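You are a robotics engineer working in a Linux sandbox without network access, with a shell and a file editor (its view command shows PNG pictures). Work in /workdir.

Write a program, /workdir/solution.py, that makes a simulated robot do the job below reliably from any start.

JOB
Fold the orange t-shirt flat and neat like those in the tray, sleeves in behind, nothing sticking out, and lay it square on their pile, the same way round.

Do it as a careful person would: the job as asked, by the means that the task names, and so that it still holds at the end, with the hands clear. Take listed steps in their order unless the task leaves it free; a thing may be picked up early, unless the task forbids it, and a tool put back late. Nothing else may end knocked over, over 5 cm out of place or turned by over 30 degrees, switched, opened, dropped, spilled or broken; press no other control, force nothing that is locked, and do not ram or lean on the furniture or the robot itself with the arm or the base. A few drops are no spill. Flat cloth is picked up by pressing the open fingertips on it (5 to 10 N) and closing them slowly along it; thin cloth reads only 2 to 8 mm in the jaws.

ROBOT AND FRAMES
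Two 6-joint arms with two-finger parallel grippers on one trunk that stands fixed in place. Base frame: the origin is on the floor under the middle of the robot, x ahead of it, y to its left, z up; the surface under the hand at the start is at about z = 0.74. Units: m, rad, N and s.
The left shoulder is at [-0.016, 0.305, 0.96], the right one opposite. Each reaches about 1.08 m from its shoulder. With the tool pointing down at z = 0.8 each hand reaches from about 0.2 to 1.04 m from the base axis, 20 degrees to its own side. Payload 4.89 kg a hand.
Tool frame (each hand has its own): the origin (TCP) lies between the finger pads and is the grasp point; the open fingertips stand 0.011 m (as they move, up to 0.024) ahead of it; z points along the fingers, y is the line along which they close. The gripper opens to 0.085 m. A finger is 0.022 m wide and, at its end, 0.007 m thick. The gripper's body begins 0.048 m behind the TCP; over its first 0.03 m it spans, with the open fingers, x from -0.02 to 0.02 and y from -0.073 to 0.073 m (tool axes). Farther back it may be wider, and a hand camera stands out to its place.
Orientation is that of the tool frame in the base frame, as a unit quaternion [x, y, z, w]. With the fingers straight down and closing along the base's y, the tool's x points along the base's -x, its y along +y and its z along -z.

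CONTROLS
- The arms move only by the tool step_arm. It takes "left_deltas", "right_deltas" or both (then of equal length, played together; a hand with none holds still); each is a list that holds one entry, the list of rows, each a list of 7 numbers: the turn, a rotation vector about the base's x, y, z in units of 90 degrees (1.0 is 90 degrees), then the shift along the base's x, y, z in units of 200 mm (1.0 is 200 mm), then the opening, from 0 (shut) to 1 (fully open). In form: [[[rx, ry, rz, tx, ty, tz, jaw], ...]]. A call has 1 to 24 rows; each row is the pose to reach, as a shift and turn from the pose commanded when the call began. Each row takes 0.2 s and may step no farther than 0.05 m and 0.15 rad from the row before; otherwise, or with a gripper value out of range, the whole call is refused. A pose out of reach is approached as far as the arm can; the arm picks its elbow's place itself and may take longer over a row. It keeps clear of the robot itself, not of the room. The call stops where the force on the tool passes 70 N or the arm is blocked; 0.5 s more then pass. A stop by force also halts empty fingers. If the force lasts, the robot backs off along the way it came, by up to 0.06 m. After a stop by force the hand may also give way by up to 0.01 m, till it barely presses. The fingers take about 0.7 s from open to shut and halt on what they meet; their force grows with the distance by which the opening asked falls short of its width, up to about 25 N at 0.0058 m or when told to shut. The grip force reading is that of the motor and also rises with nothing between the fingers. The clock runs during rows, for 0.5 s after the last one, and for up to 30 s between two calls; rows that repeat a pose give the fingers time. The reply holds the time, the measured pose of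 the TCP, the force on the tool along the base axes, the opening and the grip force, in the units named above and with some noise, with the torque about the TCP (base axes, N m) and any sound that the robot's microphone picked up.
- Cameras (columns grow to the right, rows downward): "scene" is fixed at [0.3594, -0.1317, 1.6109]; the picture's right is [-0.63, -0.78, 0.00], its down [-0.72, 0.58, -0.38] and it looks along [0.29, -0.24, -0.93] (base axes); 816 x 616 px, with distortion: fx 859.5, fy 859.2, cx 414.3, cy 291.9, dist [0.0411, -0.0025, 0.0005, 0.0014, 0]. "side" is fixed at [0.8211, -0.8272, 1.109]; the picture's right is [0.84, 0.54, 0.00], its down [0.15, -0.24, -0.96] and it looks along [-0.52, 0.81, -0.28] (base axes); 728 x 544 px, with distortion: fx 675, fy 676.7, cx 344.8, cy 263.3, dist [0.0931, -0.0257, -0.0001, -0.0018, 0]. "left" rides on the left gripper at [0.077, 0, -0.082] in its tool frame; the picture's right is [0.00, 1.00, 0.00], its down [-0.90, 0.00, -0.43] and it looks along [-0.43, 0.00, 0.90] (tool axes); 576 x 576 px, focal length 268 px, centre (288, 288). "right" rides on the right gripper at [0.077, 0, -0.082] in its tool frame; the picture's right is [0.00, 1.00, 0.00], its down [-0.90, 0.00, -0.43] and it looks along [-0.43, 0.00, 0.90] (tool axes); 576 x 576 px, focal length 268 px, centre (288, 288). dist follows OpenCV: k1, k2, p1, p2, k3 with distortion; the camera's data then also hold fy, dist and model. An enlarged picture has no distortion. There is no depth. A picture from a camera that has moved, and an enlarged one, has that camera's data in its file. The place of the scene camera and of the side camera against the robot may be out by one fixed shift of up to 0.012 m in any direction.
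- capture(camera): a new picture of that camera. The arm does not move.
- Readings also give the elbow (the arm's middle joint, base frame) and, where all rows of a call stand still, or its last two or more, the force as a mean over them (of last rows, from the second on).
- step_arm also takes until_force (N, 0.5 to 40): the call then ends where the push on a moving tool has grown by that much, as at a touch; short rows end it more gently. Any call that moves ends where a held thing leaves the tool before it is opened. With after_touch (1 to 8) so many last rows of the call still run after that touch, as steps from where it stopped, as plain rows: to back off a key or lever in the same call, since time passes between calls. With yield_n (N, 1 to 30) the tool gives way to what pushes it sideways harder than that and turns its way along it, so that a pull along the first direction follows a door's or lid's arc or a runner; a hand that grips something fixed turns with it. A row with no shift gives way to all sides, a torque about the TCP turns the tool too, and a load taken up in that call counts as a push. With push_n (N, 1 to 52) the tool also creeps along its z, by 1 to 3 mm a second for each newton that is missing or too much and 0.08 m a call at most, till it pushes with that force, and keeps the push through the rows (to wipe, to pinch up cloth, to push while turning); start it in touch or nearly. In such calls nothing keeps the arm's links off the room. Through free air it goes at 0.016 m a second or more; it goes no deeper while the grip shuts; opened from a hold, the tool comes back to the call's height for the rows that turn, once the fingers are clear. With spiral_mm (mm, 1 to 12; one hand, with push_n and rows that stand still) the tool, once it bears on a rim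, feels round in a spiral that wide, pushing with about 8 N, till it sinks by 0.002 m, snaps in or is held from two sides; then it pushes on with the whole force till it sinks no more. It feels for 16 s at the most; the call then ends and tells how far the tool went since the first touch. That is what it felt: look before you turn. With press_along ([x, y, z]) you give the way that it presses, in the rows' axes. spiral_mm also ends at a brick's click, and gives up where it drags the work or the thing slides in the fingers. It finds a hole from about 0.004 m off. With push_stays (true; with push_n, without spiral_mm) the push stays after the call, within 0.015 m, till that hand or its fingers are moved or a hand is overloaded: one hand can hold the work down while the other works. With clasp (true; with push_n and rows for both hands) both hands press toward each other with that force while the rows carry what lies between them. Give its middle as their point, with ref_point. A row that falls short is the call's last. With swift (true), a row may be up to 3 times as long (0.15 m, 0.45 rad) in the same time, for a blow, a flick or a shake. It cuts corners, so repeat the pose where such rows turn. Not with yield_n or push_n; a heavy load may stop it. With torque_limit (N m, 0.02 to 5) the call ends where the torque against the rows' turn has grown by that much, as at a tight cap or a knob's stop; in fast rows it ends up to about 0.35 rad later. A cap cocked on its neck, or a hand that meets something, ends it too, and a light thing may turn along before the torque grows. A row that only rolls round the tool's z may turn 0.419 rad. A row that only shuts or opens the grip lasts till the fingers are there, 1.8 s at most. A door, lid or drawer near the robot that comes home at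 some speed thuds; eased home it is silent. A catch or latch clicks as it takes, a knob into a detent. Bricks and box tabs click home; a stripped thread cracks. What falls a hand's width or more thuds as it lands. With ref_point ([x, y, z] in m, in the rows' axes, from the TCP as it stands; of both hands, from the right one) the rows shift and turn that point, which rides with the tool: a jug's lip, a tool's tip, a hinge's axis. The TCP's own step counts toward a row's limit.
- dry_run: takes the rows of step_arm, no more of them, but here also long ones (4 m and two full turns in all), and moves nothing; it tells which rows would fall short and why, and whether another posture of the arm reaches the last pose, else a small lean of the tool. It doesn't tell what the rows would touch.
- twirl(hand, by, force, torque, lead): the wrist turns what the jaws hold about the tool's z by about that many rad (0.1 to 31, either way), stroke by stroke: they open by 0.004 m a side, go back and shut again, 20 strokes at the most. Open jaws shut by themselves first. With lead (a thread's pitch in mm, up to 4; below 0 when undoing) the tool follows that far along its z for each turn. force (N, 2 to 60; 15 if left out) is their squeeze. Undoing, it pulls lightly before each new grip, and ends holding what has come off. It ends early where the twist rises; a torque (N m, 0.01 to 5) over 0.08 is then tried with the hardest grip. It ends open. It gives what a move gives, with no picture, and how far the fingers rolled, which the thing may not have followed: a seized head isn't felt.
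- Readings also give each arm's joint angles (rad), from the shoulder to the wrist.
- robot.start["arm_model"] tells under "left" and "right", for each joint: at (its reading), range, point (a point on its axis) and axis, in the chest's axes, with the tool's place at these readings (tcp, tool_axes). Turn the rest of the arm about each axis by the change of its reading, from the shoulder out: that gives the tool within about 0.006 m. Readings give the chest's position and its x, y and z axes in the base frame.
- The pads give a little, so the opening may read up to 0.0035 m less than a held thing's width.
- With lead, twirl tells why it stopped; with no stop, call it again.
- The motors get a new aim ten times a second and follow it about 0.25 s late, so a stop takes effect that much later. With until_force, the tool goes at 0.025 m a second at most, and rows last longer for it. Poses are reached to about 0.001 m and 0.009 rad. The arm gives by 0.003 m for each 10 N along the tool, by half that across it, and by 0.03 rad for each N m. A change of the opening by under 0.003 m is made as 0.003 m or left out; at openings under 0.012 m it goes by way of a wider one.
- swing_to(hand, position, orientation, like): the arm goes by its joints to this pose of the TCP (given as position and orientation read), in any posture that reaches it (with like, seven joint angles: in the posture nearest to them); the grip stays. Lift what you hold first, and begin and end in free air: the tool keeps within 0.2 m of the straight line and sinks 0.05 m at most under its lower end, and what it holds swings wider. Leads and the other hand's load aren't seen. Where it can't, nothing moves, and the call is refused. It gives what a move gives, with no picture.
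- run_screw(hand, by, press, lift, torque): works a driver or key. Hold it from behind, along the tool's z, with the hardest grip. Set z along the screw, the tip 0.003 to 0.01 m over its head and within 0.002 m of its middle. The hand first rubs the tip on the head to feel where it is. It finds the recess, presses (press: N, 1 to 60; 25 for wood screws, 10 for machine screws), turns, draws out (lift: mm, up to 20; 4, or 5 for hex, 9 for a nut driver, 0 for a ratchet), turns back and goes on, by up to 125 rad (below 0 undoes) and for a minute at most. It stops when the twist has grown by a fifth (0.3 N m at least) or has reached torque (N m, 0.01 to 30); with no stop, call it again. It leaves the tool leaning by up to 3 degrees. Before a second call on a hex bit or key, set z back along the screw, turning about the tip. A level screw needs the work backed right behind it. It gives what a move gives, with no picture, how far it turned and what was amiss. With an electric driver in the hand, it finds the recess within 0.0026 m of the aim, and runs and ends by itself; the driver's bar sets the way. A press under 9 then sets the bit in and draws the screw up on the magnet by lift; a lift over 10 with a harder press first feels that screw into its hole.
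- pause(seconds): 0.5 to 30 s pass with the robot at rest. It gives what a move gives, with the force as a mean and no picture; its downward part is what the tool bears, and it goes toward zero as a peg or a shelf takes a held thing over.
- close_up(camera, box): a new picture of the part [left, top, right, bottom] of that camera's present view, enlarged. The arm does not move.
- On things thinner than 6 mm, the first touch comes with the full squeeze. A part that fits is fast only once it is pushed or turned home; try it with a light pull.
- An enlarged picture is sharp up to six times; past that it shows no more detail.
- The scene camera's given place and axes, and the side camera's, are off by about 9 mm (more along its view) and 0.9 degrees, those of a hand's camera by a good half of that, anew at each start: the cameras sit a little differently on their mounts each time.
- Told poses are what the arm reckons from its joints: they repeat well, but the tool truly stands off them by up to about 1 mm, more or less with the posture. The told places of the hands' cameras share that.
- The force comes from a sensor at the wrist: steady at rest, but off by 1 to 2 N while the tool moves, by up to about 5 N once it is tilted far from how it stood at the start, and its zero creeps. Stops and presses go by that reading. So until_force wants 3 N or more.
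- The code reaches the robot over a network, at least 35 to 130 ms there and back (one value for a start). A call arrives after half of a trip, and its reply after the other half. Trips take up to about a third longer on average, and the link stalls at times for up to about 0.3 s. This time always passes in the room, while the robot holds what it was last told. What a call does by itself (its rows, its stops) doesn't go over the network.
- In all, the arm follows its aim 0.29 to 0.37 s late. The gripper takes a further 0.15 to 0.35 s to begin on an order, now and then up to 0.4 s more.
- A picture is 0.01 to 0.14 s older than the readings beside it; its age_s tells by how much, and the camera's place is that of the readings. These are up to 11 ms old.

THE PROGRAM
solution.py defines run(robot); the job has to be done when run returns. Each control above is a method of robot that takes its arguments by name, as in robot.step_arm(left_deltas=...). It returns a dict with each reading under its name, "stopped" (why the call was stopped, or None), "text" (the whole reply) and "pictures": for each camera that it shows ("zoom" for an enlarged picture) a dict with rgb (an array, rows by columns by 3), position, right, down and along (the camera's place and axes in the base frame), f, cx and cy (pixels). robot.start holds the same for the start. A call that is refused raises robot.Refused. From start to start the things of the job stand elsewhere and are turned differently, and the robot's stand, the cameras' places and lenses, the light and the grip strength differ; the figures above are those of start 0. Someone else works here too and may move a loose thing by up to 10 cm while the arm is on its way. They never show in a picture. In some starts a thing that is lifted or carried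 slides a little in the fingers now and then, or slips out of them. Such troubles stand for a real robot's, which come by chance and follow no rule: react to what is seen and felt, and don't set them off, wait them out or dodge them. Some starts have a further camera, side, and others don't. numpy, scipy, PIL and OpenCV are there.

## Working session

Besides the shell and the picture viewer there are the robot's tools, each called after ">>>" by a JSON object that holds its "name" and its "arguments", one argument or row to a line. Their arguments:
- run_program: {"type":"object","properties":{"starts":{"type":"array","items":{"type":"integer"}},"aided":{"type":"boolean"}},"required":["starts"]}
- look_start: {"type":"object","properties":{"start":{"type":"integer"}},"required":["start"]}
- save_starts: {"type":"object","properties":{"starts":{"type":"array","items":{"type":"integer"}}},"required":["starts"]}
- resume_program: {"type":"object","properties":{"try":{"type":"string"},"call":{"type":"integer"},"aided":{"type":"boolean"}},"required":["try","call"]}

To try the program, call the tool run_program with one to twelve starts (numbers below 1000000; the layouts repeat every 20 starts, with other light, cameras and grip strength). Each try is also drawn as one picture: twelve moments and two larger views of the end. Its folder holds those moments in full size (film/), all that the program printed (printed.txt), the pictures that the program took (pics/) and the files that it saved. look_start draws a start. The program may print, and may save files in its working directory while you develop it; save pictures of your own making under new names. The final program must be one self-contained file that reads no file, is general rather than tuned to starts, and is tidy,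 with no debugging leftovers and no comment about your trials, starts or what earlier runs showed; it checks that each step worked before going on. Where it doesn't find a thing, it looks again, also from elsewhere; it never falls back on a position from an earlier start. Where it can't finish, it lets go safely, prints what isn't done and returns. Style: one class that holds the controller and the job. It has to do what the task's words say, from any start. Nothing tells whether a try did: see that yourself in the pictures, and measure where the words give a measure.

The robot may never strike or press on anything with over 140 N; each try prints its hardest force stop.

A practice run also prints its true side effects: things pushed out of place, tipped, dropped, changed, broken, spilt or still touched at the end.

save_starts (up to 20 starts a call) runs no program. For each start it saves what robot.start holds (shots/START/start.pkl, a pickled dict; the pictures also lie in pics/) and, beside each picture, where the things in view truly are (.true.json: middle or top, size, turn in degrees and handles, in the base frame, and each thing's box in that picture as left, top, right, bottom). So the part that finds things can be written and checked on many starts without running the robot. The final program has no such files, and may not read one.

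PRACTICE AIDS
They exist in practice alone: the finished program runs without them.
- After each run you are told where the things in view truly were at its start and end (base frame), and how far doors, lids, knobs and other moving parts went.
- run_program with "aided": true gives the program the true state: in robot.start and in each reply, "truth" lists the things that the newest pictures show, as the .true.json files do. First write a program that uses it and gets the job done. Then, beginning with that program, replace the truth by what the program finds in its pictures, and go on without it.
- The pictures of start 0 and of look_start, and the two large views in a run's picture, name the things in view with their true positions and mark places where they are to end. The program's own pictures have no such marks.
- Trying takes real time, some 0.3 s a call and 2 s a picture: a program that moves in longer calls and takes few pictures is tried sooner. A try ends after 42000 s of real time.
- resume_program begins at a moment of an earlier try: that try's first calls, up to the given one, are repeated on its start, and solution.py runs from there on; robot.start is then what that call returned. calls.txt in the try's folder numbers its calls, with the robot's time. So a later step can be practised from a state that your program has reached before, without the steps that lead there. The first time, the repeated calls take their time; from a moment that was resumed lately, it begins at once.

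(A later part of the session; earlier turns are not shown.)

```bash
cd /workdir; cat src/a_head.py src/b_motion.py
```

```text
"""Spread a crumpled t-shirt, fold it, and lay it on the pile in the tray.

The right hand's camera does the looking.  Its pictures are warped onto a map of the table, where
the shirt is matched with its flat pattern.  The tub is slid aside to make room.  The shirt is hung
from two corners and laid out again until it lies flat and face up, then hung by its waist and laid
down in half, hem underneath.  The tray is slid within reach of both arms, and the shirt is hung by
one side and lowered onto the pile so that both sleeves turn in behind.  If it does not lie neatly
there it is taken off and folded anew.  Last, the tray and the tub are slid back to their places.
"""
import itertools

import cv2
import numpy as np
from scipy.optimize import least_squares
from scipy.spatial.transform import Rotation

HANDS = ("left", "right")
INWARD = {"left": -1.0, "right": 1.0}
OTHER = {"left": "right", "right": "left"}
QUARTER = np.pi / 2

# The arms (m).
UPPER_ARM, FOREARM, STRETCHED = 0.425, 0.392, 0.80
SIDE_STEP, WRIST, HAND = 0.134, 0.100, 0.266     # sideways offset, wrist link, wrist to fingertip
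FINGERTIP = 0.024                                # shut fingertips ahead of the TCP
TOO_NEAR, TOO_FAR = 0.31, 1.075                  # a fingertip's distance from its arm's base
TWIST = 2.85                                     # how far a hand may turn against its arm (rad)
ARM_GAP = 0.008                                  # the least room between the two arms
TUB_RIM = 0.085                                  # the height of the tub's walls
TRANSIT = 0.16                                   # fingertips this high pass over all that is on the table

# The map: rows run from far to near, columns from left to right.
CELL, FAR, LEFT, MAP_SIZE = 0.002, 1.35, 0.40, (850, 630)
BINS = 24                                        # directions that an edge is sorted into

# Half of the flat shirt, as (along from the hem, across from the middle).
HEM_AND_SIDE = [(0, 0), (0, 0.168), (0.27, 0.177)]
SLEEVE = [(0.27, 0.177), (0.255, 0.212), (0.335, 0.272), (0.42, 0.15)]
YOKE = [(0.42, 0.15), (0.462, 0.07), (0.475, 0.056), (0.464, 0.025), (0.464, 0)]
SEAMS = [[(0.016, 0), (0.016, 0.155)], [(0.285, 0.17), (0.325, 0.148), (0.37, 0.143), (0.41, 0.148)], [(0.449, 0), (0.452, 0.04)]]
PRINT = [(0.34, 0.025), (0.315, 0), (0.365, 0), (0.282, 0.01), (0.282, 0.03), (0.282, 0.05)]
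BEYOND = [(-0.03, 0), (-0.03, 0.2), (0.17, 0.21), (0.2, 0.29), (0.33, 0.32), (0.45, 0.29), (0.5, 0.17), (0.505, 0)]
BODY = [(0, 0.05), (0, 0.168), (0.09, 0.17), (0.18, 0.174), (0.26, 0.2), (0.34, 0.21), (0.42, 0.16), (0.475, 0.056),
        (0.38, 0.06), (0.24, 0.06), (0.1, 0.06)]  # points on the shirt with its sleeves drooping
EMBLEM = 0.34                                    # how far along the middle of the printed emblem is
SIDE_FOLD = 0.1                                  # how far across the sides are turned under

# Where the shirt may be pinched: along, across, and the way that the fingers close.
GRIPS = {"hem": (0.018, 0.15, 0.8), "waist": (0.238, 0.148, 0.0), "cuff": (0.39, 0.2, 2.45), "shoulder": (0.416, 0.128, 2.05)}

# Pairs of grips that it may be hung by: whether they are on the same side, and how poorly that spreads it.
HOLDS = [("hem", "hem", -1, 0.0), ("hem", "cuff", 1, 0.3), ("shoulder", "shoulder", -1, 0.4), ("hem", "shoulder", 1, 0.5),
         ("cuff", "cuff", -1, 0.5), ("waist", "waist", -1, 0.0)]


def heading(angle):
    return np.stack([np.cos(angle), np.sin(angle)], -1)


def bearing(vector):
    return np.arctan2(vector[..., 1], vector[..., 0])


def wrap(angle, period=2 * np.pi):
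    return (angle + period / 2) % period - period / 2


def length_of(vector):
    return np.linalg.norm(vector, axis=-1)


def lack(amount, wanted):
    return np.maximum(0.0, wanted - amount)


def grid(*axes):
    return np.stack(np.meshgrid(*axes, indexing="ij"), -1).reshape(-1, len(axes))


def joined(xy, third):
    """Points with a height, or frames: points with an angle."""
    xy = np.asarray(xy, float)
    return np.concatenate([xy, np.broadcast_to(third, xy.shape[:-1])[..., None]], -1)


def placed(frame, points):
    """Points given as (along, across) in a frame (x, y, angle), as points on the table."""
    points = np.asarray(points, float)
    return frame[..., :2] + points[..., :1] * heading(frame[..., 2]) + points[..., 1:] * heading(frame[..., 2] + QUARTER)


def within(frame, points):
    """The reverse of placed."""
    offset = np.asarray(points) - frame[..., :2]
    return np.stack([np.sum(offset * heading(frame[..., 2] + turn), -1) for turn in (0, QUARTER)], -1)


def shifted(frame, along=0.0, across=0.0, turn=0.0):
    return joined(placed(frame, (along, across)), frame[..., 2] + turn)


def between(right, left):
    """The frame midway between two points that points from the first to the second."""
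    right, left = np.asarray(right), np.asarray(left)
    return joined((right + left) / 2, QUARTER + wrap(bearing(left - right) - QUARTER))


def abreast(frame, hold, h, lean=0.0, **rest):
    """A station with both hands on a frame that points from the right one to the left one, leaning to its left."""
    return {hand: dict(rest, xy=placed(frame, (-INWARD[hand] * hold["half"], 0)), h=h, yaw=frame[..., 2] + hold["twist"][hand],
                       lean=placed(frame * (0, 0, 1), (-INWARD[hand] * hold["splay"], lean))) for hand in HANDS}


def mirrored(half):
    return np.array(list(half) + [(u, -v) for u, v in reversed(half)])


def grip_of(name, side):
    """A grip on one side of the pattern, as (along, across, closing)."""
    return np.multiply(GRIPS[name], (1, side, side))


def rectangle(size):
    return np.array([(1, 1), (1, -1), (-1, -1), (-1, 1)]) * size / 2


def box_gap(points, frame, size):
    """How far points lie outside a rectangle, or inside it if below 0."""
    beyond = abs(within(frame, points)) - size / 2
    return length_of(np.maximum(beyond, 0)) + np.minimum(beyond.max(-1), 0)


def refined(path, parts):
    """A path along the first axis, with each of its legs cut into so many parts."""
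    legs = np.moveaxis(np.linspace(path[:-1], path[1:], parts, endpoint=False), 0, 1)
    return np.concatenate([legs.reshape(-1, *path.shape[1:]), path[-1:]])


def probes(line, sides=(1, -1), step=0.016):
    """Rows of (along, across, outward angle), evenly spaced on a line of the pattern."""
    rows = [(*point, bearing(np.subtract(b, a)) + QUARTER) for a, b in zip(line, line[1:])
            for point in np.linspace(a, b, 2 * max(1, round(length_of(np.subtract(b, a)) / step)) + 1)[1::2]]
    return np.vstack([np.multiply(rows, (1, side, side)) for side in sides])


def cells(points):
    """Map coordinates (column, row) of points on the table."""
    return (np.array([LEFT, FAR]) - np.asarray(points)[..., ::-1]) / CELL


def points_of(mask):
    return np.column_stack([FAR - rows * CELL, LEFT - columns * CELL])


def drawn(polygon):
    mask = np.zeros(MAP_SIZE[::-1], np.uint8)
    return cv2.fillPoly(mask, [np.round(cells(polygon) * 8).astype(np.int32)], 1, shift=3) > 0


def disc(centre, radius):
    return drawn(centre + radius * heading(np.arange(0, 2 * np.pi, 0.2)))


def sampled(layer, points):
    index = np.clip(np.round(cells(points)).astype(int), 0, np.array(MAP_SIZE) - 1)
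    return layer[index[..., 1], index[..., 0]]


def morphed(mask, operation, radius):
    size = 2 * max(1, round(radius / CELL)) + 1
    return cv2.morphologyEx(mask.astype(np.uint8), operation, cv2.getStructuringElement(cv2.MORPH_ELLIPSE, (size, size))) > 0


def rim_of(mask):
    return mask & ~morphed(mask, cv2.MORPH_ERODE, CELL)


def patches(mask):
    """The outlines of a mask's patches, the largest first."""
    outlines = cv2.findContours(mask.astype(np.uint8), cv2.RETR_EXTERNAL, cv2.CHAIN_APPROX_SIMPLE)[0]
    return sorted(outlines, key=cv2.contourArea, reverse=True)


def filled(outlines):
    return cv2.drawContours(np.zeros(MAP_SIZE[::-1], np.uint8), outlines, -1, 1, cv2.FILLED) > 0


def largest(mask):
    """The largest patch of a mask, with its holes filled."""
    return filled(patches(mask)[:1])


def hulls(outlines):
    return filled([cv2.convexHull(outline) for outline in outlines])


def depth_in(mask):
    """Each cell's distance from the rim of a mask, negative outside."""
    inside, outside = (cv2.distanceTransform(m.astype(np.uint8), cv2.DIST_L2, 5) for m in (mask, ~mask))
    return np.clip((inside - outside) * CELL, -1, 1)


def area(mask):
    return np.count_nonzero(mask) * CELL ** 2


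class ShirtFolder:
    """The controller and the job.

    A spot is a hand's pose: fingertips at xy and h over the table, turned by yaw, the wrist leaning
    along lean, opened to jaw.  A station gives a spot, or changes to it, for one hand or both.
    A step that goes wrong raises RuntimeError; the job then goes on from a new look.
    """

    def __init__(self, robot):
        self.robot = robot
        self.reading = start = robot.start
        self.table = 0.74
        self.shoulder = {hand: np.add(start["chest position"], start["arm_model"][hand]["point"][0]) for hand in HANDS}
        self.sent = {hand: self.measured(hand) for hand in HANDS}
        self.at = {hand: self.spot_of(hand) for hand in HANDS}
        self.middle = (self.at["left"]["xy"] + self.at["right"]["xy"]) / 2 + (0.15, -0.1)
        self.mount = np.zeros(6)             # correction of the right camera's turn and place
        self.tint = None                     # the table's colour
        self.edge = self.room = None         # maps of the distance from the table's edge and from other things
        self.tray = self.tray_size = None    # the tray's frame and size
        self.tray_home = None                # where the tray belongs, while it is slid in
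        self.tub = self.tub_size = None      # the tub's frame and size
        self.tub_home = None                 # where the tub belongs, while it is slid aside
        self.pile = self.pile_size = None    # the pile's frame within the tray's, and its size
        self.pile_top = 0.04
        self.plans = {}                      # the lays worth trying, by the grips held, the sense and whether they end face up
        self.history = []                    # how the shirt has been held so far
        self.ends = []                       # where the hands last laid it down

    # ------------------------------------------------------------------ a model of the arms

    def reach(self, hand, xy, h):
        """The arm's bearing, and the outward tilt that the hand needs (below 0: has to spare)."""
        away = np.asarray(xy) - self.shoulder[hand][:2]
        distance = np.maximum(length_of(away), SIDE_STEP + 0.01)
        out, up = np.sqrt(distance ** 2 - SIDE_STEP ** 2), self.table + h - self.shoulder[hand][2]
        span, hand_span = np.hypot(out, up), np.hypot(WRIST, HAND)
        cosine = (span ** 2 + hand_span ** 2 - STRETCHED ** 2) / (2 * span * hand_span)
        tilt = np.arctan2(out, -up) - np.arccos(np.clip(cosine, -1, 1)) - np.arctan2(WRIST, HAND)
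        return bearing(away) - INWARD[hand] * np.arcsin(SIDE_STEP / distance), tilt

    def spare(self, hand, xy, h):
        """How far a place lies inside an arm's reach."""
        distance = length_of(np.asarray(xy) - self.shoulder[hand][:2])
        return np.minimum(TOO_FAR - np.hypot(distance, self.table + h - self.shoulder[hand][2]), distance - TOO_NEAR)

    def tool_axes(self, hand, spot):
        """The tool's x and z at a spot, leaning no more and no less than the arm's reach allows."""
        pan, tilt = self.reach(hand, spot["xy"], spot["h"])
        outward = np.sum(spot["lean"] * heading(pan), -1)
        least = np.minimum(0.0, (TOO_NEAR - length_of(spot["xy"] - self.shoulder[hand][:2])) / HAND)
        allowed = np.minimum(np.maximum(outward, least), -tilt - 0.2 * length_of(spot["lean"]))
        lean = spot["lean"] + heading(pan) * (allowed - outward)[..., None]
        angle, side = length_of(lean), heading(bearing(lean))
        back = -heading(np.clip(spot["yaw"], pan - TWIST, pan + TWIST))
        part = np.sum(back * side, -1)
        return (joined(back + side * (part * (np.cos(angle) - 1))[..., None], -part * np.sin(angle)),
                joined(-side * np.sin(angle)[..., None], -np.cos(angle)))

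    def tool_pose(self, hand, spot):
        x, z = self.tool_axes(hand, spot)
        return joined(spot["xy"], self.table + spot["h"]) - FINGERTIP * z, Rotation.from_matrix(np.column_stack([x, np.cross(z, x), z]))

    def balls(self, hand, spot):
        """The arm at a spot as a chain of balls: their middles and radii.  The last two are the camera, with the hand either way round."""
        x, z = self.tool_axes(hand, spot)
        tip, shoulder = joined(spot["xy"], self.table + spot["h"]), self.shoulder[hand]
        wrist = tip - HAND * z
        pan = self.reach(hand, wrist[..., :2], 0.0)[0]
        out, side = joined(heading(pan), 0.0), joined(heading(pan + QUARTER), 0.0)
        link, offset, y = np.cross(side, z), INWARD[hand] * SIDE_STEP * side, np.cross(z, x)
        link /= length_of(link)[..., None]
        knee = wrist + WRIST * link
        arm = knee - offset - shoulder
        span = np.minimum(length_of(arm), UPPER_ARM + FOREARM)
        rise = np.arctan2(arm[..., 2], np.sum(arm * out, -1)) + np.arccos(
            np.clip((span ** 2 + UPPER_ARM ** 2 - FOREARM ** 2) / (2 * span * UPPER_ARM), -1, 1))
        upper = UPPER_ARM * joined(np.cos(rise)[..., None] * heading(pan), np.sin(rise))
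        elbow, bar = shoulder + upper, tip - 0.088 * z
        links = [(shoulder + 0.3 * offset, shoulder + offset + 0.1 * upper, 0.095, 2),
                 (shoulder + offset + 0.33 * upper, elbow + offset - 0.33 * upper, 0.056, 3),
                 (elbow + 0.65 * offset - 0.02 * upper, elbow + 1.2 * offset - 0.07 * upper, 0.088, 2),
                 (0.77 * elbow + 0.23 * (knee - offset), knee - offset, 0.048, 6), (knee - offset, knee + 0.015 * link, 0.053, 3),
                 (wrist + 0.05 * link, wrist - 0.03 * z, 0.043, 2), (wrist + 0.02 * z, tip - 0.12 * z, 0.045, 3),
                 (bar - 0.047 * y, bar + 0.047 * y, 0.033, 2), (tip - 0.03 * z, tip, 0.03, 1),
                 (tip - 0.114 * z + 0.08 * x, tip - 0.114 * z - 0.08 * x, 0.028, 2)]
        return (np.concatenate([np.linspace(a, b, count, axis=-2, dtype=np.float32) for a, b, _, count in links], -2),
                np.concatenate([[radius] * count for _, _, radius, count in links], dtype=np.float32))

    @staticmethod
    def gaps(first, second, radii):
        """The least room between each ball of one arm and each of the other, along paths that run along the first axis."""
        second = np.swapaxes(second, -1, -2)
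        squares = np.sum(first ** 2, -1, keepdims=True) + np.sum(second ** 2, -2, keepdims=True) - 2 * first @ second
        return np.sqrt(abs(squares).min(0)) - radii - radii[:, None] - ARM_GAP

    def tray_gap(self, points, tray):
        return box_gap(points, tray, self.tray_size)

    @staticmethod
    def path_of(spots, parts):
        """The way through some spots, as one spot that holds arrays."""
        shape = max((np.shape(spot["xy"]) for spot in spots), key=len)
        return {key: refined(np.array([np.broadcast_to(spot[key], size) for spot in spots], float), parts)
                for key, size in (("xy", shape), ("lean", shape), ("h", shape[:-1]), ("yaw", shape[:-1]))}

    def rehearse(self, stations, tray, parts=1):
        """The least room (m) that stations leave the arms, and by how much to turn each hand for that.

        A hand may work either way round.  The spots may hold arrays, to try many plans at once.
        """
        ways, chains = [], []
        for hand in stations[0]:
            path = self.path_of([station[hand] for station in stations], parts)
            twist = path["yaw"] - self.reach(hand, path["xy"], 0.0)[0]
            mean = (twist.max(0) + twist.min(0)) / 2
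            turns = [wrap(mean, np.pi) - mean, wrap(wrap(mean, np.pi) + np.pi) - mean]
            path["yaw"] = path["yaw"] + turns[0]
            middles, radii = self.balls(hand, path)
            chains.append(middles)
            xy, height = middles[..., :2], middles[..., 2] - self.table
            free = np.hypot(np.maximum(sampled(self.room, xy), 0), np.maximum(height - 0.09, 0))
            if tray is not None:
                free = np.minimum(free, np.hypot(np.maximum(self.tray_gap(xy, tray), 0), np.maximum(height - 0.03, 0)))
            free[..., -2:] = np.minimum(free, height)[..., -2:]
            tilt = np.arccos(-self.tool_axes(hand, path)[1][..., 2])
            room = np.minimum(self.spare(hand, path["xy"], path["h"]), 0.1 * (0.62 + 10 * np.maximum(path["h"], 0) - tilt))
            ways.append([(np.min([room, (free - radii)[..., used].min(-1), 0.1 * (TWIST + 0.1 - abs(twist + turn))], axis=(0, 1)), turn, used)
                         for turn, used in zip(turns, (np.delete(np.arange(len(radii)), unused) for unused in (-1, -2)))])
        gaps = self.gaps(chains[0], chains[-1], radii) + (0.0 if len(chains) == 2 else np.inf)
        rooms, turns = [], []
        for way in itertools.product(*ways):
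            room = np.min([gaps[..., way[0][2][:, None], way[-1][2]].min((-2, -1))] + [one[0] for one in way], axis=0)
            rooms.append(np.minimum(room, 0.035) - 0.002 * sum(abs(wrap(one[1])) > 1 for one in way))
            turns.append([one[1] for one in way])
        return np.max(rooms, axis=0), dict(zip(stations[0], np.choose(np.argmax(rooms, axis=0), turns)))

    def prepared(self, stations, tray):
        """Stations with each hand the better way round."""
        room, turns = self.rehearse(stations, tray, 3)
        if room < -0.012:
            raise RuntimeError("the arms have no room for the next move")
        return self.turned(stations, turns)

    @staticmethod
    def turned(stations, turns):
        return [{hand: dict(spot, yaw=spot["yaw"] + turns[hand]) for hand, spot in station.items()} for station in stations]

    # ------------------------------------------------------------------ moving

    def measured(self, hand):
        return np.array(self.reading[hand + "_position"]), Rotation.from_quat(self.reading[hand + "_orientation"])

    def spot_of(self, hand):
        """The spot where the readings put a hand."""
        (position, turn), width = self.measured(hand), self.reading[hand + "_width"]
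        x, _, z = turn.as_matrix().T
        tip, upright = position + FINGERTIP * z, x + z * x[2] / (1 - z[2])
        pan = self.reach(hand, tip[:2], 0.0)[0]
        return dict(xy=tip[:2], h=tip[2] - self.table, yaw=pan + wrap(bearing(-upright) - pan),
                    lean=heading(bearing(-z)) * np.arccos(min(1.0, -z[2])), jaw=min(1.0, width / 0.085) * (width > 0.02))

    def play(self, rows, **options):
        """Send rows of (position, turn, jaw) for one hand or both; returns why they were stopped, if they were."""
        for first in range(0, len(next(iter(rows.values()))), 24):
            part = {hand: poses[first:first + 24] for hand, poses in rows.items()}
            deltas = {hand + "_deltas": [[[*((turn * self.sent[hand][1].inv()).as_rotvec() / QUARTER).tolist(),
                                           *((position - self.sent[hand][0]) / 0.2).tolist(), float(jaw)]
                                          for position, turn, jaw in poses]] for hand, poses in part.items()}
            try:
                self.reading = self.robot.step_arm(**deltas, **options)
            except self.robot.Refused as refusal:
                raise RuntimeError("a move was refused: %s" % refusal)
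            stopped = self.reading["stopped"]
            miss = max(length_of(poses[-1][0] - self.measured(hand)[0]) for hand, poses in part.items())
            if miss > 0.008 and not stopped and any("out of reach" in key for key in self.reading):
                raise RuntimeError("an arm fell short of its aim")
            for hand, poses in part.items():
                self.sent[hand], self.at[hand]["jaw"] = poses[-1][:2], poses[-1][2]
                if stopped or "push_n" in options or miss > 0.008:
                    self.sent[hand], spot = self.measured(hand), self.spot_of(hand)
                    self.at[hand].update(xy=spot["xy"], h=spot["h"])
            if stopped:
                return stopped
        return None

    def move(self, stations, **options):
        """Go through stations.  Their spots may also give a speed and a least number of rows."""
        rows = {hand: [] for hand in stations[0]}
        pose = {hand: self.sent[hand] for hand in rows}
        for station in stations:
            pace = next(iter(station.values()))
            step, twist = 0.2 * pace.get("speed", 0.5), 0.135
            if step > 0.049:
                options["swift"], twist = True, min(3.5 * step, 0.4)
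            lines = {}
            for hand, changes in station.items():
                old = self.at[hand]
                self.at[hand] = new = {key: np.asarray(changes.get(key, old[key]), float) for key in old}
                spots = [{key: old[key] + s * (new[key] - old[key]) for key in old} for s in np.linspace(0, 1, 17)]
                lines[hand] = [(*pose[hand], old["jaw"])] + [(*self.tool_pose(hand, s), s["jaw"]) for s in spots[1:]]
                pose[hand] = lines[hand][-1][:2]
            effort = np.max([[max(length_of(b[0] - a[0]) / step, (b[1] * a[1].inv()).magnitude() / twist, 1e-3)
                              for a, b in zip(line, line[1:])] for line in lines.values()], axis=0)
            effort = np.append(0, np.cumsum(effort))
            count = max(pace.get("rows", 1), int(np.ceil(effort[-1])))
            for s in np.interp(np.arange(1, count + 1) / count * effort[-1], effort, np.arange(17)):
                i = min(int(s), 15)
                for hand, line in lines.items():
                    (p, r, j), (q, t, k) = line[i:i + 2]
                    turn = Rotation.from_rotvec((t * r.inv()).as_rotvec() * (s - i)) * r
                    rows[hand].append((p + (s - i) * (q - p), turn, np.clip(j + (s - i) * (k - j), 0, 1)))
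        stopped = self.play(rows, **options)
        if stopped and "until_force" not in options:
            raise RuntimeError("a move was stopped: " + stopped)
        return stopped

    def go(self, hand, *spots, **options):
        return self.move([{hand: spot} for spot in spots], **options)

    def travel(self, hand, spot, *further):
        """Go to a spot, over all that is on the table and round the other arm, and on through further spots."""
        start = dict(self.at[hand], h=max(self.at[hand]["h"], TRANSIT))
        via = {key: (start[key] + np.asarray(spot[key])) / 2 for key in start}
        detours = grid(*[np.arange(-3, 4) * 0.1] * 2, (-0.15, 0, 0.15, 0.3))
        detours = detours[via["h"] + detours[:, 2] > TRANSIT - 0.01]
        path = self.path_of([start, dict(via, xy=via["xy"] + detours[:, :2], h=via["h"] + detours[:, 2]), spot], 7)
        (mine, radii), (other, _) = self.balls(hand, path), self.balls(OTHER[hand], self.at[OTHER[hand]])
        room = self.gaps(mine[None, ..., :-1, :], other[:-1], radii[:-1]).min((-2, -1))
        strain = lack(room, 0.04) + 3 * lack(room, 0.01) + lack(self.spare(hand, path["xy"], path["h"]), -0.02)
        detour = detours[np.argmin(length_of(detours) + 20 * strain.sum(0))]
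        first = [dict(h=TRANSIT, speed=0.24)] if self.at[hand]["h"] < TRANSIT - 0.01 else []
        if detour.any():
            first.append(dict(via, xy=via["xy"] + detour[:2], h=via["h"] + detour[2], speed=0.5))
        self.go(hand, *first, spot, *further)

    def park(self, hand="left"):
        """Take a hand out of the other one's way."""
        xy = self.shoulder[hand][:2] + ((0.42, 0.0) if hand == "left" else (0.38, -0.28))
        if length_of(self.at[hand]["xy"] - xy) > 0.01:
            self.travel(hand, dict(xy=xy, h=0.4, yaw=-0.3, jaw=1, lean=(0, 0), speed=0.6))

    def levelled(self, hand, spot):
        """A spot that leans, where the arm's reach calls for it, only in the way that keeps both fingertips level."""
        pan, tilt = self.reach(hand, spot["xy"], 0.0)
        share = np.cos(spot["yaw"] - pan)
        lean = -np.sign(share) * np.minimum(1.3, (tilt + 0.02) / np.maximum(abs(share) - 0.2, 0.05))
        return dict(spot, lean=np.where((tilt > -0.02)[..., None], heading(spot["yaw"]) * lean[..., None], spot["lean"]))

    def spot_for(self, hand, grip):
        """The spot for a grip (x, y, closing), with the fingers closing as nearly that way as the arm's reach allows."""
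        pan, tilt = self.reach(hand, grip[..., :2], 0.0)
        twist = wrap(grip[..., 2] - QUARTER - pan, np.pi)
        yaw = pan + np.where(tilt > -0.02, np.clip(twist, -0.35, 0.35), twist)
        return self.levelled(hand, dict(xy=grip[..., :2], h=0.0, yaw=yaw, jaw=0.45, lean=np.zeros(2)))

    def pinch(self, spots, view=None, least=0.001):
        """Press the open fingertips on the cloth, close them, and check that they hold at least so much of it."""
        for hand in sorted(spots, reverse=True):
            self.travel(hand, dict(spots[hand], h=spots[hand]["h"] + TRANSIT, speed=0.5))
            if hand == "right" and view:
                self.confirm(view, spots[hand]["xy"])
        self.move([{hand: dict(h=spot["h"] + 0.11, speed=0.2) for hand, spot in spots.items()}])
        self.move([{hand: dict(h=spot["h"] + 0.003 + 0.011 * length_of(spot["lean"]), speed=0.1) for hand, spot in spots.items()}],
                  until_force=6)
        if max(self.at[hand]["h"] - spot["h"] for hand, spot in spots.items()) > 0.05:
            raise RuntimeError("something is in the way of the hands")
        jaws = [1, 1, 1, 1, 0.85, 0.7, 0.55, 0.4, 0.2, 0, 0]
        for _ in range(3):
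            rows = {hand: [(self.sent[hand][0] + joined(0.0012 * (i % 2) * heading(spot["yaw"]), 0.0), self.sent[hand][1], spot["jaw"] * jaw)
                           for i, jaw in enumerate(jaws)] for hand, spot in spots.items()}
            if not self.play(rows, push_n=8, press_along=[0, 0, -1]):
                break
            jaws = [0, 0]
        self.check_hold(spots, least)

    def check_hold(self, hands, least=0.001):
        for hand in hands:
            if self.reading[hand + "_width"] < least:
                raise RuntimeError("the %s hand holds too little cloth" % hand)

    def release(self, hands):
        """Open the hands where they are and lift them off the cloth."""
        self.move([{hand: dict(jaw=0.45, h=max(self.at[hand]["h"] + rise, least), rows=rows, speed=0.24) for hand in hands}
                   for rise, least, rows in ((0.004, 0, 3), (0.008, 0, 2), (0.02, TRANSIT, 1))])

    def touch(self, xy):
        """Feel how high something is with the right hand's shut fingertips."""
        self.travel("right", dict(xy=xy, h=TRANSIT, yaw=0, jaw=0, lean=(0, 0)), dict(h=0.11, speed=0.24))
        if self.go("right", dict(h=-0.03, speed=0.1), until_force=4):
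            first = float(self.at["right"]["h"])
            self.go("right", dict(h=first + 0.008, speed=0.1))
            if self.go("right", dict(h=first - 0.012, speed=0.015), until_force=3):
                height = float(self.at["right"]["h"])
                self.go("right", dict(h=TRANSIT, speed=0.24), dict(jaw=1.0))
                return height
        raise RuntimeError("nothing was felt under the hand")
```

```bash
cd /workdir; cat src/c_vision.py
```

```text
    # ------------------------------------------------------------------ seeing the table

    def photo(self, xy, height=0.55, yaw=0.0):
        """A picture from the right hand, with the point xy in the middle of what the fingers leave free."""
        spot, base = dict(xy=np.asarray(xy), h=height, yaw=yaw, jaw=1.0, lean=np.zeros(2)), self.shoulder["right"][:2]
        for _ in range(12):
            position, turn = self.tool_pose("right", spot)
            eye, ray = position + turn.apply([0.077, 0, -0.082]), turn.apply([-0.12, 0, 1])
            spot["xy"] = spot["xy"] + 0.35 * (xy - (eye + ray * (self.table - eye[2]) / ray[2])[:2])
        spot["xy"] = base + heading(bearing(spot["xy"] - base)) * np.clip(length_of(spot["xy"] - base), TOO_NEAR + 0.02, 0.95)
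        self.travel("right", dict(spot, speed=0.6), dict(rows=1))
        return self.snap()

    def snap(self):
        return self.robot.capture(camera="right")["pictures"]["right"]

    @staticmethod
    def camera(picture, mount):
        axes = np.column_stack([picture["right"], picture["down"], picture["along"]])
        return picture["position"] + axes @ mount[3:], axes @ Rotation.from_rotvec(mount[:3]).as_matrix()

    def flatten(self, picture, h=0.003):
        """A picture warped onto the map at height h: what is seen, its brightness, and colour ratios taken against the table's."""
        eye, axes = self.camera(picture, self.mount)
        lens = [[picture["f"], 0, picture["cx"] - 0.5], [0, picture["f"], picture["cy"] - 0.5], [0, 0, 1]]
        warp = lens @ axes.T @ [[0, -CELL, FAR - eye[0]], [-CELL, 0, LEFT - eye[1]], [0, 0, self.table + h - eye[2]]]
        free = np.zeros(picture["rgb"].shape[:2], np.float32)
        free[2:320, 2:-2] = 1
        free[320:470, 205:-205] = self.at["right"]["jaw"] > 0.9
        layers = np.dstack([cv2.GaussianBlur(picture["rgb"].astype(np.float32), (0, 0), 0.6), free])
        flat = cv2.warpPerspective(layers, warp, MAP_SIZE, flags=cv2.INTER_LINEAR | cv2.WARP_INVERSE_MAP)
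        red, green, blue = np.moveaxis(np.log(flat[..., :3] + 4), -1, 0)
        seen, tint = flat[..., 3] > 0.99, np.zeros(2) if self.tint is None else self.tint
        warm, yellow = (red - green - tint[0]) * seen, (green - blue - tint[1]) * seen
        tone = (warm + yellow) / 2
        orange = tone + 0.185 * (flat[..., 0] / 255) ** 3 > 0.495   # glare pales both the cloth and the tray's wood
        return dict(seen=seen, light=green, warm=warm, yellow=yellow, tone=tone, orange=orange)

    def learn_tint(self, picture):
        """Take the commonest colour under the camera for the table's."""
        view = self.flatten(picture)
        near = view["seen"] & disc(self.middle, 0.25)
        colours = np.column_stack([view["warm"][near], view["yellow"][near]])
        tint = np.median(colours, axis=0)
        for radius in (0.15, 0.08, 0.05):
            tint = np.median(colours[length_of(colours - tint) < radius], axis=0)
        self.tint = tint

    @staticmethod
    def wood(view):
        return morphed((view["warm"] > 0) & (view["yellow"] > 0.14) & ~view["orange"], cv2.MORPH_OPEN, 0.004)

    @staticmethod
    def bare(view):
        return view["seen"] & (abs(view["warm"]) < 0.055) & (abs(view["yellow"]) < 0.09)

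    def tub_in(self, picture):
        """The blue tub's footprint: where it shows both at the table's height and at its rim's."""
        foot, rim = (self.flatten(picture, h)["yellow"] < -0.15 for h in (0.0, TUB_RIM))
        return hulls(patches(morphed(foot & rim & (self.edge > -0.05), cv2.MORPH_OPEN, 0.008))[:1])

    def tray_mask(self, margin):
        return drawn(placed(self.tray, rectangle(self.tray_size + 2 * margin)))

    def survey(self):
        """Map the table's edge, the tray and the other things on the table; returns the cloth beside the tray."""
        bare, wood, cloth = (np.zeros(MAP_SIZE[::-1], bool) for _ in range(3))
        pictures = [self.photo(self.middle + shift) for shift in ((0, 0), (0, -0.35), (0.2, -0.5), (0.15, 0), (0.05, 0.3))]
        if self.tint is None:
            self.learn_tint(pictures[0])
        for view in map(self.flatten, pictures):
            bare |= morphed(morphed(self.bare(view), cv2.MORPH_CLOSE, 0.002), cv2.MORPH_OPEN, 0.008)
            wood |= self.wood(view)
            cloth |= view["orange"]
        if self.edge is None:
            patch = points_of(largest(morphed(bare, cv2.MORPH_OPEN, 0.02)))
            if len(patch) * CELL ** 2 < 0.3:
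                self.tint = None
                raise RuntimeError("the table was not found")
            self.edge = depth_in(drawn(cv2.boxPoints(cv2.minAreaRect(patch.astype(np.float32)))))
        top = self.edge > 0
        if self.tray is None:
            self.tray, self.tray_size = self.box(hulls(patches(morphed(wood & top & ~bare, cv2.MORPH_CLOSE, 0.02))[:1]), 0.0, "tray")
        self.fit_tray(min(pictures, key=lambda picture: length_of(picture["position"][:2] - self.tray[:2])))
        tub = max(map(self.tub_in, pictures), key=area)
        if area(tub) > 0.03:
            self.tub, self.tub_size = self.box(tub, 0.0, "tub")
        cloth = largest(cloth & top & ~self.tray_mask(0.008))
        things = morphed(top & ~bare & ~self.tray_mask(0.02) & ~morphed(cloth, cv2.MORPH_DILATE, 0.008), cv2.MORPH_OPEN, 0.025)
        if self.room is not None:
            things |= (self.room < -0.01) & cloth
        self.room = -depth_in(hulls([patch for patch in patches(things) if cv2.contourArea(patch) * CELL ** 2 > 0.01])) - 0.01
        return cloth

    @staticmethod
    def box(mask, toward, name):
        """The box whose sides best follow a thing's outline: a frame at its middle, about along toward, and its two sizes."""
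        if area(mask) < 0.03:
            raise RuntimeError("the %s was not found" % name)
        outline = points_of(rim_of(mask))
        centre, size, angle = cv2.minAreaRect(outline.astype(np.float32))
        quarters = int(np.round(wrap(toward - np.radians(angle)) / QUARTER))
        guess = [*centre, toward + wrap(np.radians(angle) - toward, QUARTER), *(size[::-1] if quarters % 2 else size)]
        fit = least_squares(lambda box: box_gap(outline, box[:3], box[3:]), guess, loss="soft_l1", f_scale=0.002)
        return fit.x[:3], fit.x[3:] + CELL

    def fit_tray(self, picture):
        """Follow the tray by where its wood meets the table, as cloth may hide a part of it; True if enough of it shows."""
        view = self.flatten(picture, 0.012)
        beside = morphed(view["seen"] & (view["yellow"] < 0.09), cv2.MORPH_OPEN, 0.004)
        outline = points_of(rim_of(self.wood(view)) & morphed(beside, cv2.MORPH_DILATE, 0.006) & disc(self.tray[:2], 0.34))
        box = np.append(self.tray, self.tray_size)
        for scale, stiffness in ((0.04, 300), (0.012, 100), (0.003, 10)):
            def misses(box):
                return np.append(box_gap(outline, box[:3], box[3:] - CELL), np.tile(box[3:] - self.tray_size, stiffness))
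            box = least_squares(misses, box, loss="cauchy", f_scale=scale).x
        trusted = np.count_nonzero(abs(box_gap(outline, box[:3], box[3:])) < 0.005) * CELL > 1.1 * self.tray_size.sum()
        if trusted:
            self.tray, self.tray_size = box[:3], box[3:]
        return trusted

    def find_tray(self):
        """Look at the tray from straight above; returns the picture."""
        for height in (0.42, 0.46, 0.52):
            expected = self.tray[:2]
            picture = self.photo(expected + (0.03, 0), height)
            if self.fit_tray(picture) and length_of(self.tray[:2] - expected) < 0.04:
                return picture
        raise RuntimeError("the tray was not seen well enough")

    def find_tub(self):
        for height in (0.4, 0.45, 0.5):
            expected = self.tub[:2]
            self.tub, self.tub_size = self.box(self.tub_in(self.photo(expected - (0.1, 0), height)), self.tub[2], "tub")
            if length_of(self.tub[:2] - expected) < 0.04:
                break

    def pile_in(self, view):
        orange = morphed(morphed(view["orange"], cv2.MORPH_CLOSE, 0.002) & self.tray_mask(0.06), cv2.MORPH_OPEN, 0.004)
        return largest(morphed(orange, cv2.MORPH_CLOSE, 0.02))

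    def calibrate(self):
        """Sight the pile's emblem from many poses, to find the camera's true mount."""
        centre, sightings = self.tray[:2], []
        pan = self.reach("right", centre, 0.0)[0]
        for height, yaw, shift in ((0.45, 0, (0, 0)), (0.45, 1.5, (0.1, 0.1)), (0.2, 2.6, (0, 0)), (0.2, 0.5, (0, 0)),
                                   (0.2, -1.5, (0, 0)), (0.4, -2.6, (0.08, 0)), (0.35, -1.2, (0.15, 0)), (0.35, 0.3, (0, 0.18)),
                                   (0.35, 0, (0.05, -0.15))):
            picture = self.photo(centre + shift, height, pan + yaw)
            view = self.flatten(picture, self.pile_top)
            emblem = largest(self.print_in(view, hulls(patches(self.pile_in(view)))))
            if area(emblem) > 0.002 and not np.any(morphed(emblem, cv2.MORPH_DILATE, 0.01) & ~view["seen"]):
                eye, axes = self.camera(picture, self.mount)
                ray = (joined(points_of(emblem).mean(0), self.table + self.pile_top) - eye) @ axes
                sightings.append((picture, ray[:2] / ray[2]))
        if len(sightings) < 6:
            raise RuntimeError("the pile was not seen well enough")

        def misses(guess):
            cameras = [self.camera(picture, guess[:6]) for picture, _ in sightings]
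            rays = np.array([(joined(guess[6:], self.table + self.pile_top) - eye) @ axes for eye, axes in cameras])
            errors = rays[:, :2] / rays[:, 2:] - [ray for _, ray in sightings]
            return np.append(errors / 0.0015, guess[:6] / np.repeat([0.008, 0.005], 3))

        fit = least_squares(misses, [*self.mount, *centre], loss="soft_l1", x_scale=0.01)
        if np.percentile(abs(fit.fun[:-6]), 90) > 5:
            raise RuntimeError("the pile moved while it was sighted")
        self.mount = fit.x[:6]

    def find_pile(self):
        """Measure where the pile lies in the tray; returns its frame, at its middle and pointing to the collar."""
        view = self.flatten(self.find_tray(), self.pile_top)
        pile = self.pile_in(view)
        shirt = self.print_frame(view, pile)
        if shirt is None:
            raise RuntimeError("the pile was not found")
        frame, self.pile_size = self.box(pile, shirt[2], "pile")
        self.pile = joined(within(self.tray, frame[:2]), (frame[2] + shirt[2]) / 2 - self.tray[2])
        return shifted(self.tray, *self.pile)

    # ------------------------------------------------------------------ seeing the shirt

    def cloth_in(self, view):
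        """The shirt's outline in a view."""
        usable = view["seen"] & (self.edge > 0) & ~self.tray_mask(0.008)
        return largest(morphed(usable & (view["tone"] > 0.22) & (view["yellow"] > 0.15), cv2.MORPH_CLOSE, 0.003))

    def look(self, cloth, height=0.55, h=0.003):
        """Look at the shirt, which is thought to cover a patch, and move on until all of it is in the picture."""
        for _ in range(3):
            if area(cloth) < 0.008:
                break
            points = points_of(cloth)
            view = self.flatten(self.photo((points.min(0) + points.max(0)) / 2, height), h)
            view["cloth"] = cloth = self.cloth_in(view)
            if not np.any(morphed(cloth, cv2.MORPH_DILATE, 0.006) & ~view["seen"]):
                break
            height += 0.03
        if area(cloth) < 0.008:
            raise RuntimeError("the shirt was not found on the table")
        return dict(view, points=points_of(cloth), h=h)

    def confirm(self, view, xy):
        """Check, from over a grip, that the shirt still lies as it did in a view."""
        now = self.flatten(self.snap(), view["h"])
        cloth = self.cloth_in(now)
        gone = morphed(view["cloth"] & ~cloth & now["seen"] & disc(xy, 0.15), cv2.MORPH_OPEN, 0.012)
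        if area(gone) > 0.25 * area(view["cloth"] & now["seen"] & disc(xy, 0.15)) or not np.any(cloth & disc(xy, 0.006)):
            raise RuntimeError("the shirt has moved")

    @staticmethod
    def print_in(view, cloth):
        """The white print on a patch of cloth."""
        return morphed(morphed(cloth, cv2.MORPH_ERODE, 0.005) & (view["warm"] < 0.3) & (view["yellow"] < 0.25), cv2.MORPH_OPEN, 0.002)

    def print_frame(self, view, cloth):
        """The shirt's frame as its print tells it, or None unless both emblem and lettering show in full."""
        emblem = largest(self.print_in(view, cloth))
        if area(emblem) < 0.003:
            return None
        centre = points_of(emblem).mean(0)
        ring = morphed(cloth, cv2.MORPH_ERODE, 0.005) & disc(centre, 0.1) & ~morphed(emblem, cv2.MORPH_DILATE, 0.006)
        letters = points_of(ring & (view["tone"] < 0.7 * np.median(view["tone"][ring])))
        if len(letters) * CELL ** 2 < 0.0005:
            return None
        angle = bearing(centre - np.median(letters, axis=0))
        for _ in range(2):
            local = within(joined(centre, angle), letters)
            local = local[abs(local[:, 0] + 0.058) < 0.022]
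            if len(local) < 50 or np.ptp(local[:, 1]) < 0.1:
                return None
            angle -= np.arctan(np.polyfit(local[:, 1], local[:, 0], 1)[0])
        return shifted(joined(centre, angle), -EMBLEM)

    def evidence(self, view):
        """How well each place round the shirt suits each kind of probe, by the probe's direction, on a grid of double cells."""
        square = view["points"].mean(0) + grid(*[np.arange(-300, 300) * CELL] * 2).reshape(600, 600, 2)
        cloth, light = sampled(view["cloth"], square), sampled(view["light"], square)
        white = sampled(self.print_in(view, view["cloth"]), square)
        soft = cv2.GaussianBlur(cloth.astype(np.float32), (0, 0), 3)
        outward = np.arctan2(*np.gradient(-soft)[::-1])
        rim = rim_of(cloth) & (sampled(self.edge, square) > 0.006)
        inner = morphed(cloth, cv2.MORPH_ERODE, 0.008) & ~morphed(white, cv2.MORPH_DILATE, 0.008)

        def near(mask, sigma):
            distance = cv2.distanceTransform((~mask).astype(np.uint8), cv2.DIST_L2, 3)[::2, ::2]
            return np.exp(-(np.minimum(distance, 50) * CELL / sigma) ** 2 / 2)

        angles, dips = np.arange(BINS) * 2 * np.pi / BINS, []
        for angle in angles[:BINS // 2]:
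            across, along = within(np.array([0, 0, angle]), grid(*[np.arange(-12, 13)] * 2)).T.reshape(2, 25, 25)
            bands = [np.exp(-((across - shift) / 0.8) ** 2 / 2 - (along / 5) ** 2 / 2) for shift in (-2.5, 0, 2.5)]
            before, on, after = (cv2.filter2D(light, -1, band / band.sum()) for band in bands)
            dips.append(np.minimum(before, after) - on)
        least = np.maximum(3 * np.median(abs(np.array(dips)[:, inner])), 0.8 * np.max(dips, axis=0))
        return dict(rim=[near(rim & (abs(wrap(outward - angle)) < 0.3), 0.009) for angle in angles],
                    seam=[near(inner & (dip >= least), 0.007) for dip in dips] * 2,
                    white=[near(white, 0.008)] * BINS, cloth=[soft[::2, ::2]] * BINS, corner=square[0, 0])

    @staticmethod
    def match(evidence, kind, rows, frame, steps):
        """The summed evidence for probes of the pattern, for a frame shifted by up to so many grid steps each way."""
        middles = np.round((placed(frame, rows[:, :2]) - evidence["corner"]) / (2 * CELL)).astype(int)
        turns = np.round((rows[:, 2] + frame[2]) * BINS / (2 * np.pi)).astype(int) % BINS
        return sum(evidence[kind][turn][i - steps:i + steps + 1, j - steps:j + steps + 1]
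                   for (i, j), turn in zip(np.clip(middles, steps, 299 - steps), turns))

    @staticmethod
    def peak(scores):
        """The best of the scores that match gives, and the shift that it stands for."""
        return scores.max(), (np.array(np.unravel_index(scores.argmax(), scores.shape)) - len(scores) // 2) * 2 * CELL

    def fit_shirt(self, view):
        """Add to a view the frame (at the hem's middle, pointing to the collar) where the pattern fits best, and its score."""
        view["evidence"] = evidence = self.evidence(view)
        kinds = [("rim", probes(HEM_AND_SIDE), 1.0), ("rim", probes(SLEEVE), 0.5), ("rim", probes(YOKE), 1.3),
                 ("seam", np.vstack([probes(seam) for seam in SEAMS]), 0.9), ("white", joined(mirrored(PRINT), 0.0), 1.2),
                 ("cloth", probes(BEYOND, step=0.025), -1.5)]

        def fitted(frame, steps):
            score, shift = self.peak(sum(weight * self.match(evidence, kind, rows, frame, steps) for kind, rows, weight in kinds))
            return score, frame + joined(shift, 0.0)

        fits = [fitted(shifted(joined(view["points"].mean(0), angle), -0.25), 40) for angle in np.radians(np.arange(0, 360, 3))]
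        middle = shifted(max(fits, key=lambda fit: fit[0])[1], 0.25)
        fits = [fitted(shifted(middle + (0, 0, turn), -0.25), 3) for turn in np.radians(np.arange(-2, 2.1, 0.5))]
        view["score"], view["frame"] = max(fits, key=lambda fit: fit[0])

    def corners(self, view):
        """The shirt's corners that lie open to be pinched, by name and side: the grip, and how doubtful it is."""
        frame, found = view["frame"], {}
        local = within(frame, view["points"])
        for side in (1, -1):
            for name, line in (("hem", [(0, 0.07), (0, 0.168), (0.1, 0.171)]), ("shoulder", YOKE[:4])):
                rows = probes(line, [side], 0.008)
                strayed = length_of(grid(*[np.arange(-7, 8) * 2 * CELL] * 2)).reshape(15, 15)
                score, shift = self.peak(self.match(view["evidence"], "rim", rows, frame, 7) / len(rows) - 5 * strayed)
                if score > 0.55 and (name == "hem" or view["score"] > 42):
                    found[name, side] = shifted(frame, *grip_of(name, side)) + joined(shift, 0.0), 3 * (1 - score)
            sleeve = local[(side * local[:, 1] > 0.15) & (local[:, 0] > 0.2)]
            if len(sleeve):
                grip, blunt = self.tip(view["points"], placed(frame, sleeve[np.argmax(sleeve @ heading(side * 0.9))]))
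                if blunt < 0.4 and length_of(within(frame, grip[:2]) - (0.36, side * 0.23)) < 0.1:
                    found["cuff", side] = grip, 3 * lack(0.25, blunt)
        return found

    @staticmethod
    def tip(points, end):
        """The grip for the tip of cloth that ends at a point, and how blunt that tip is."""
        near = points[length_of(points - end) < 0.05]
        way = bearing(end - near.mean(0))
        return shifted(joined(end, way), -0.025, 0, QUARTER), len(near) * CELL ** 2 / (np.pi * 0.05 ** 2)
```

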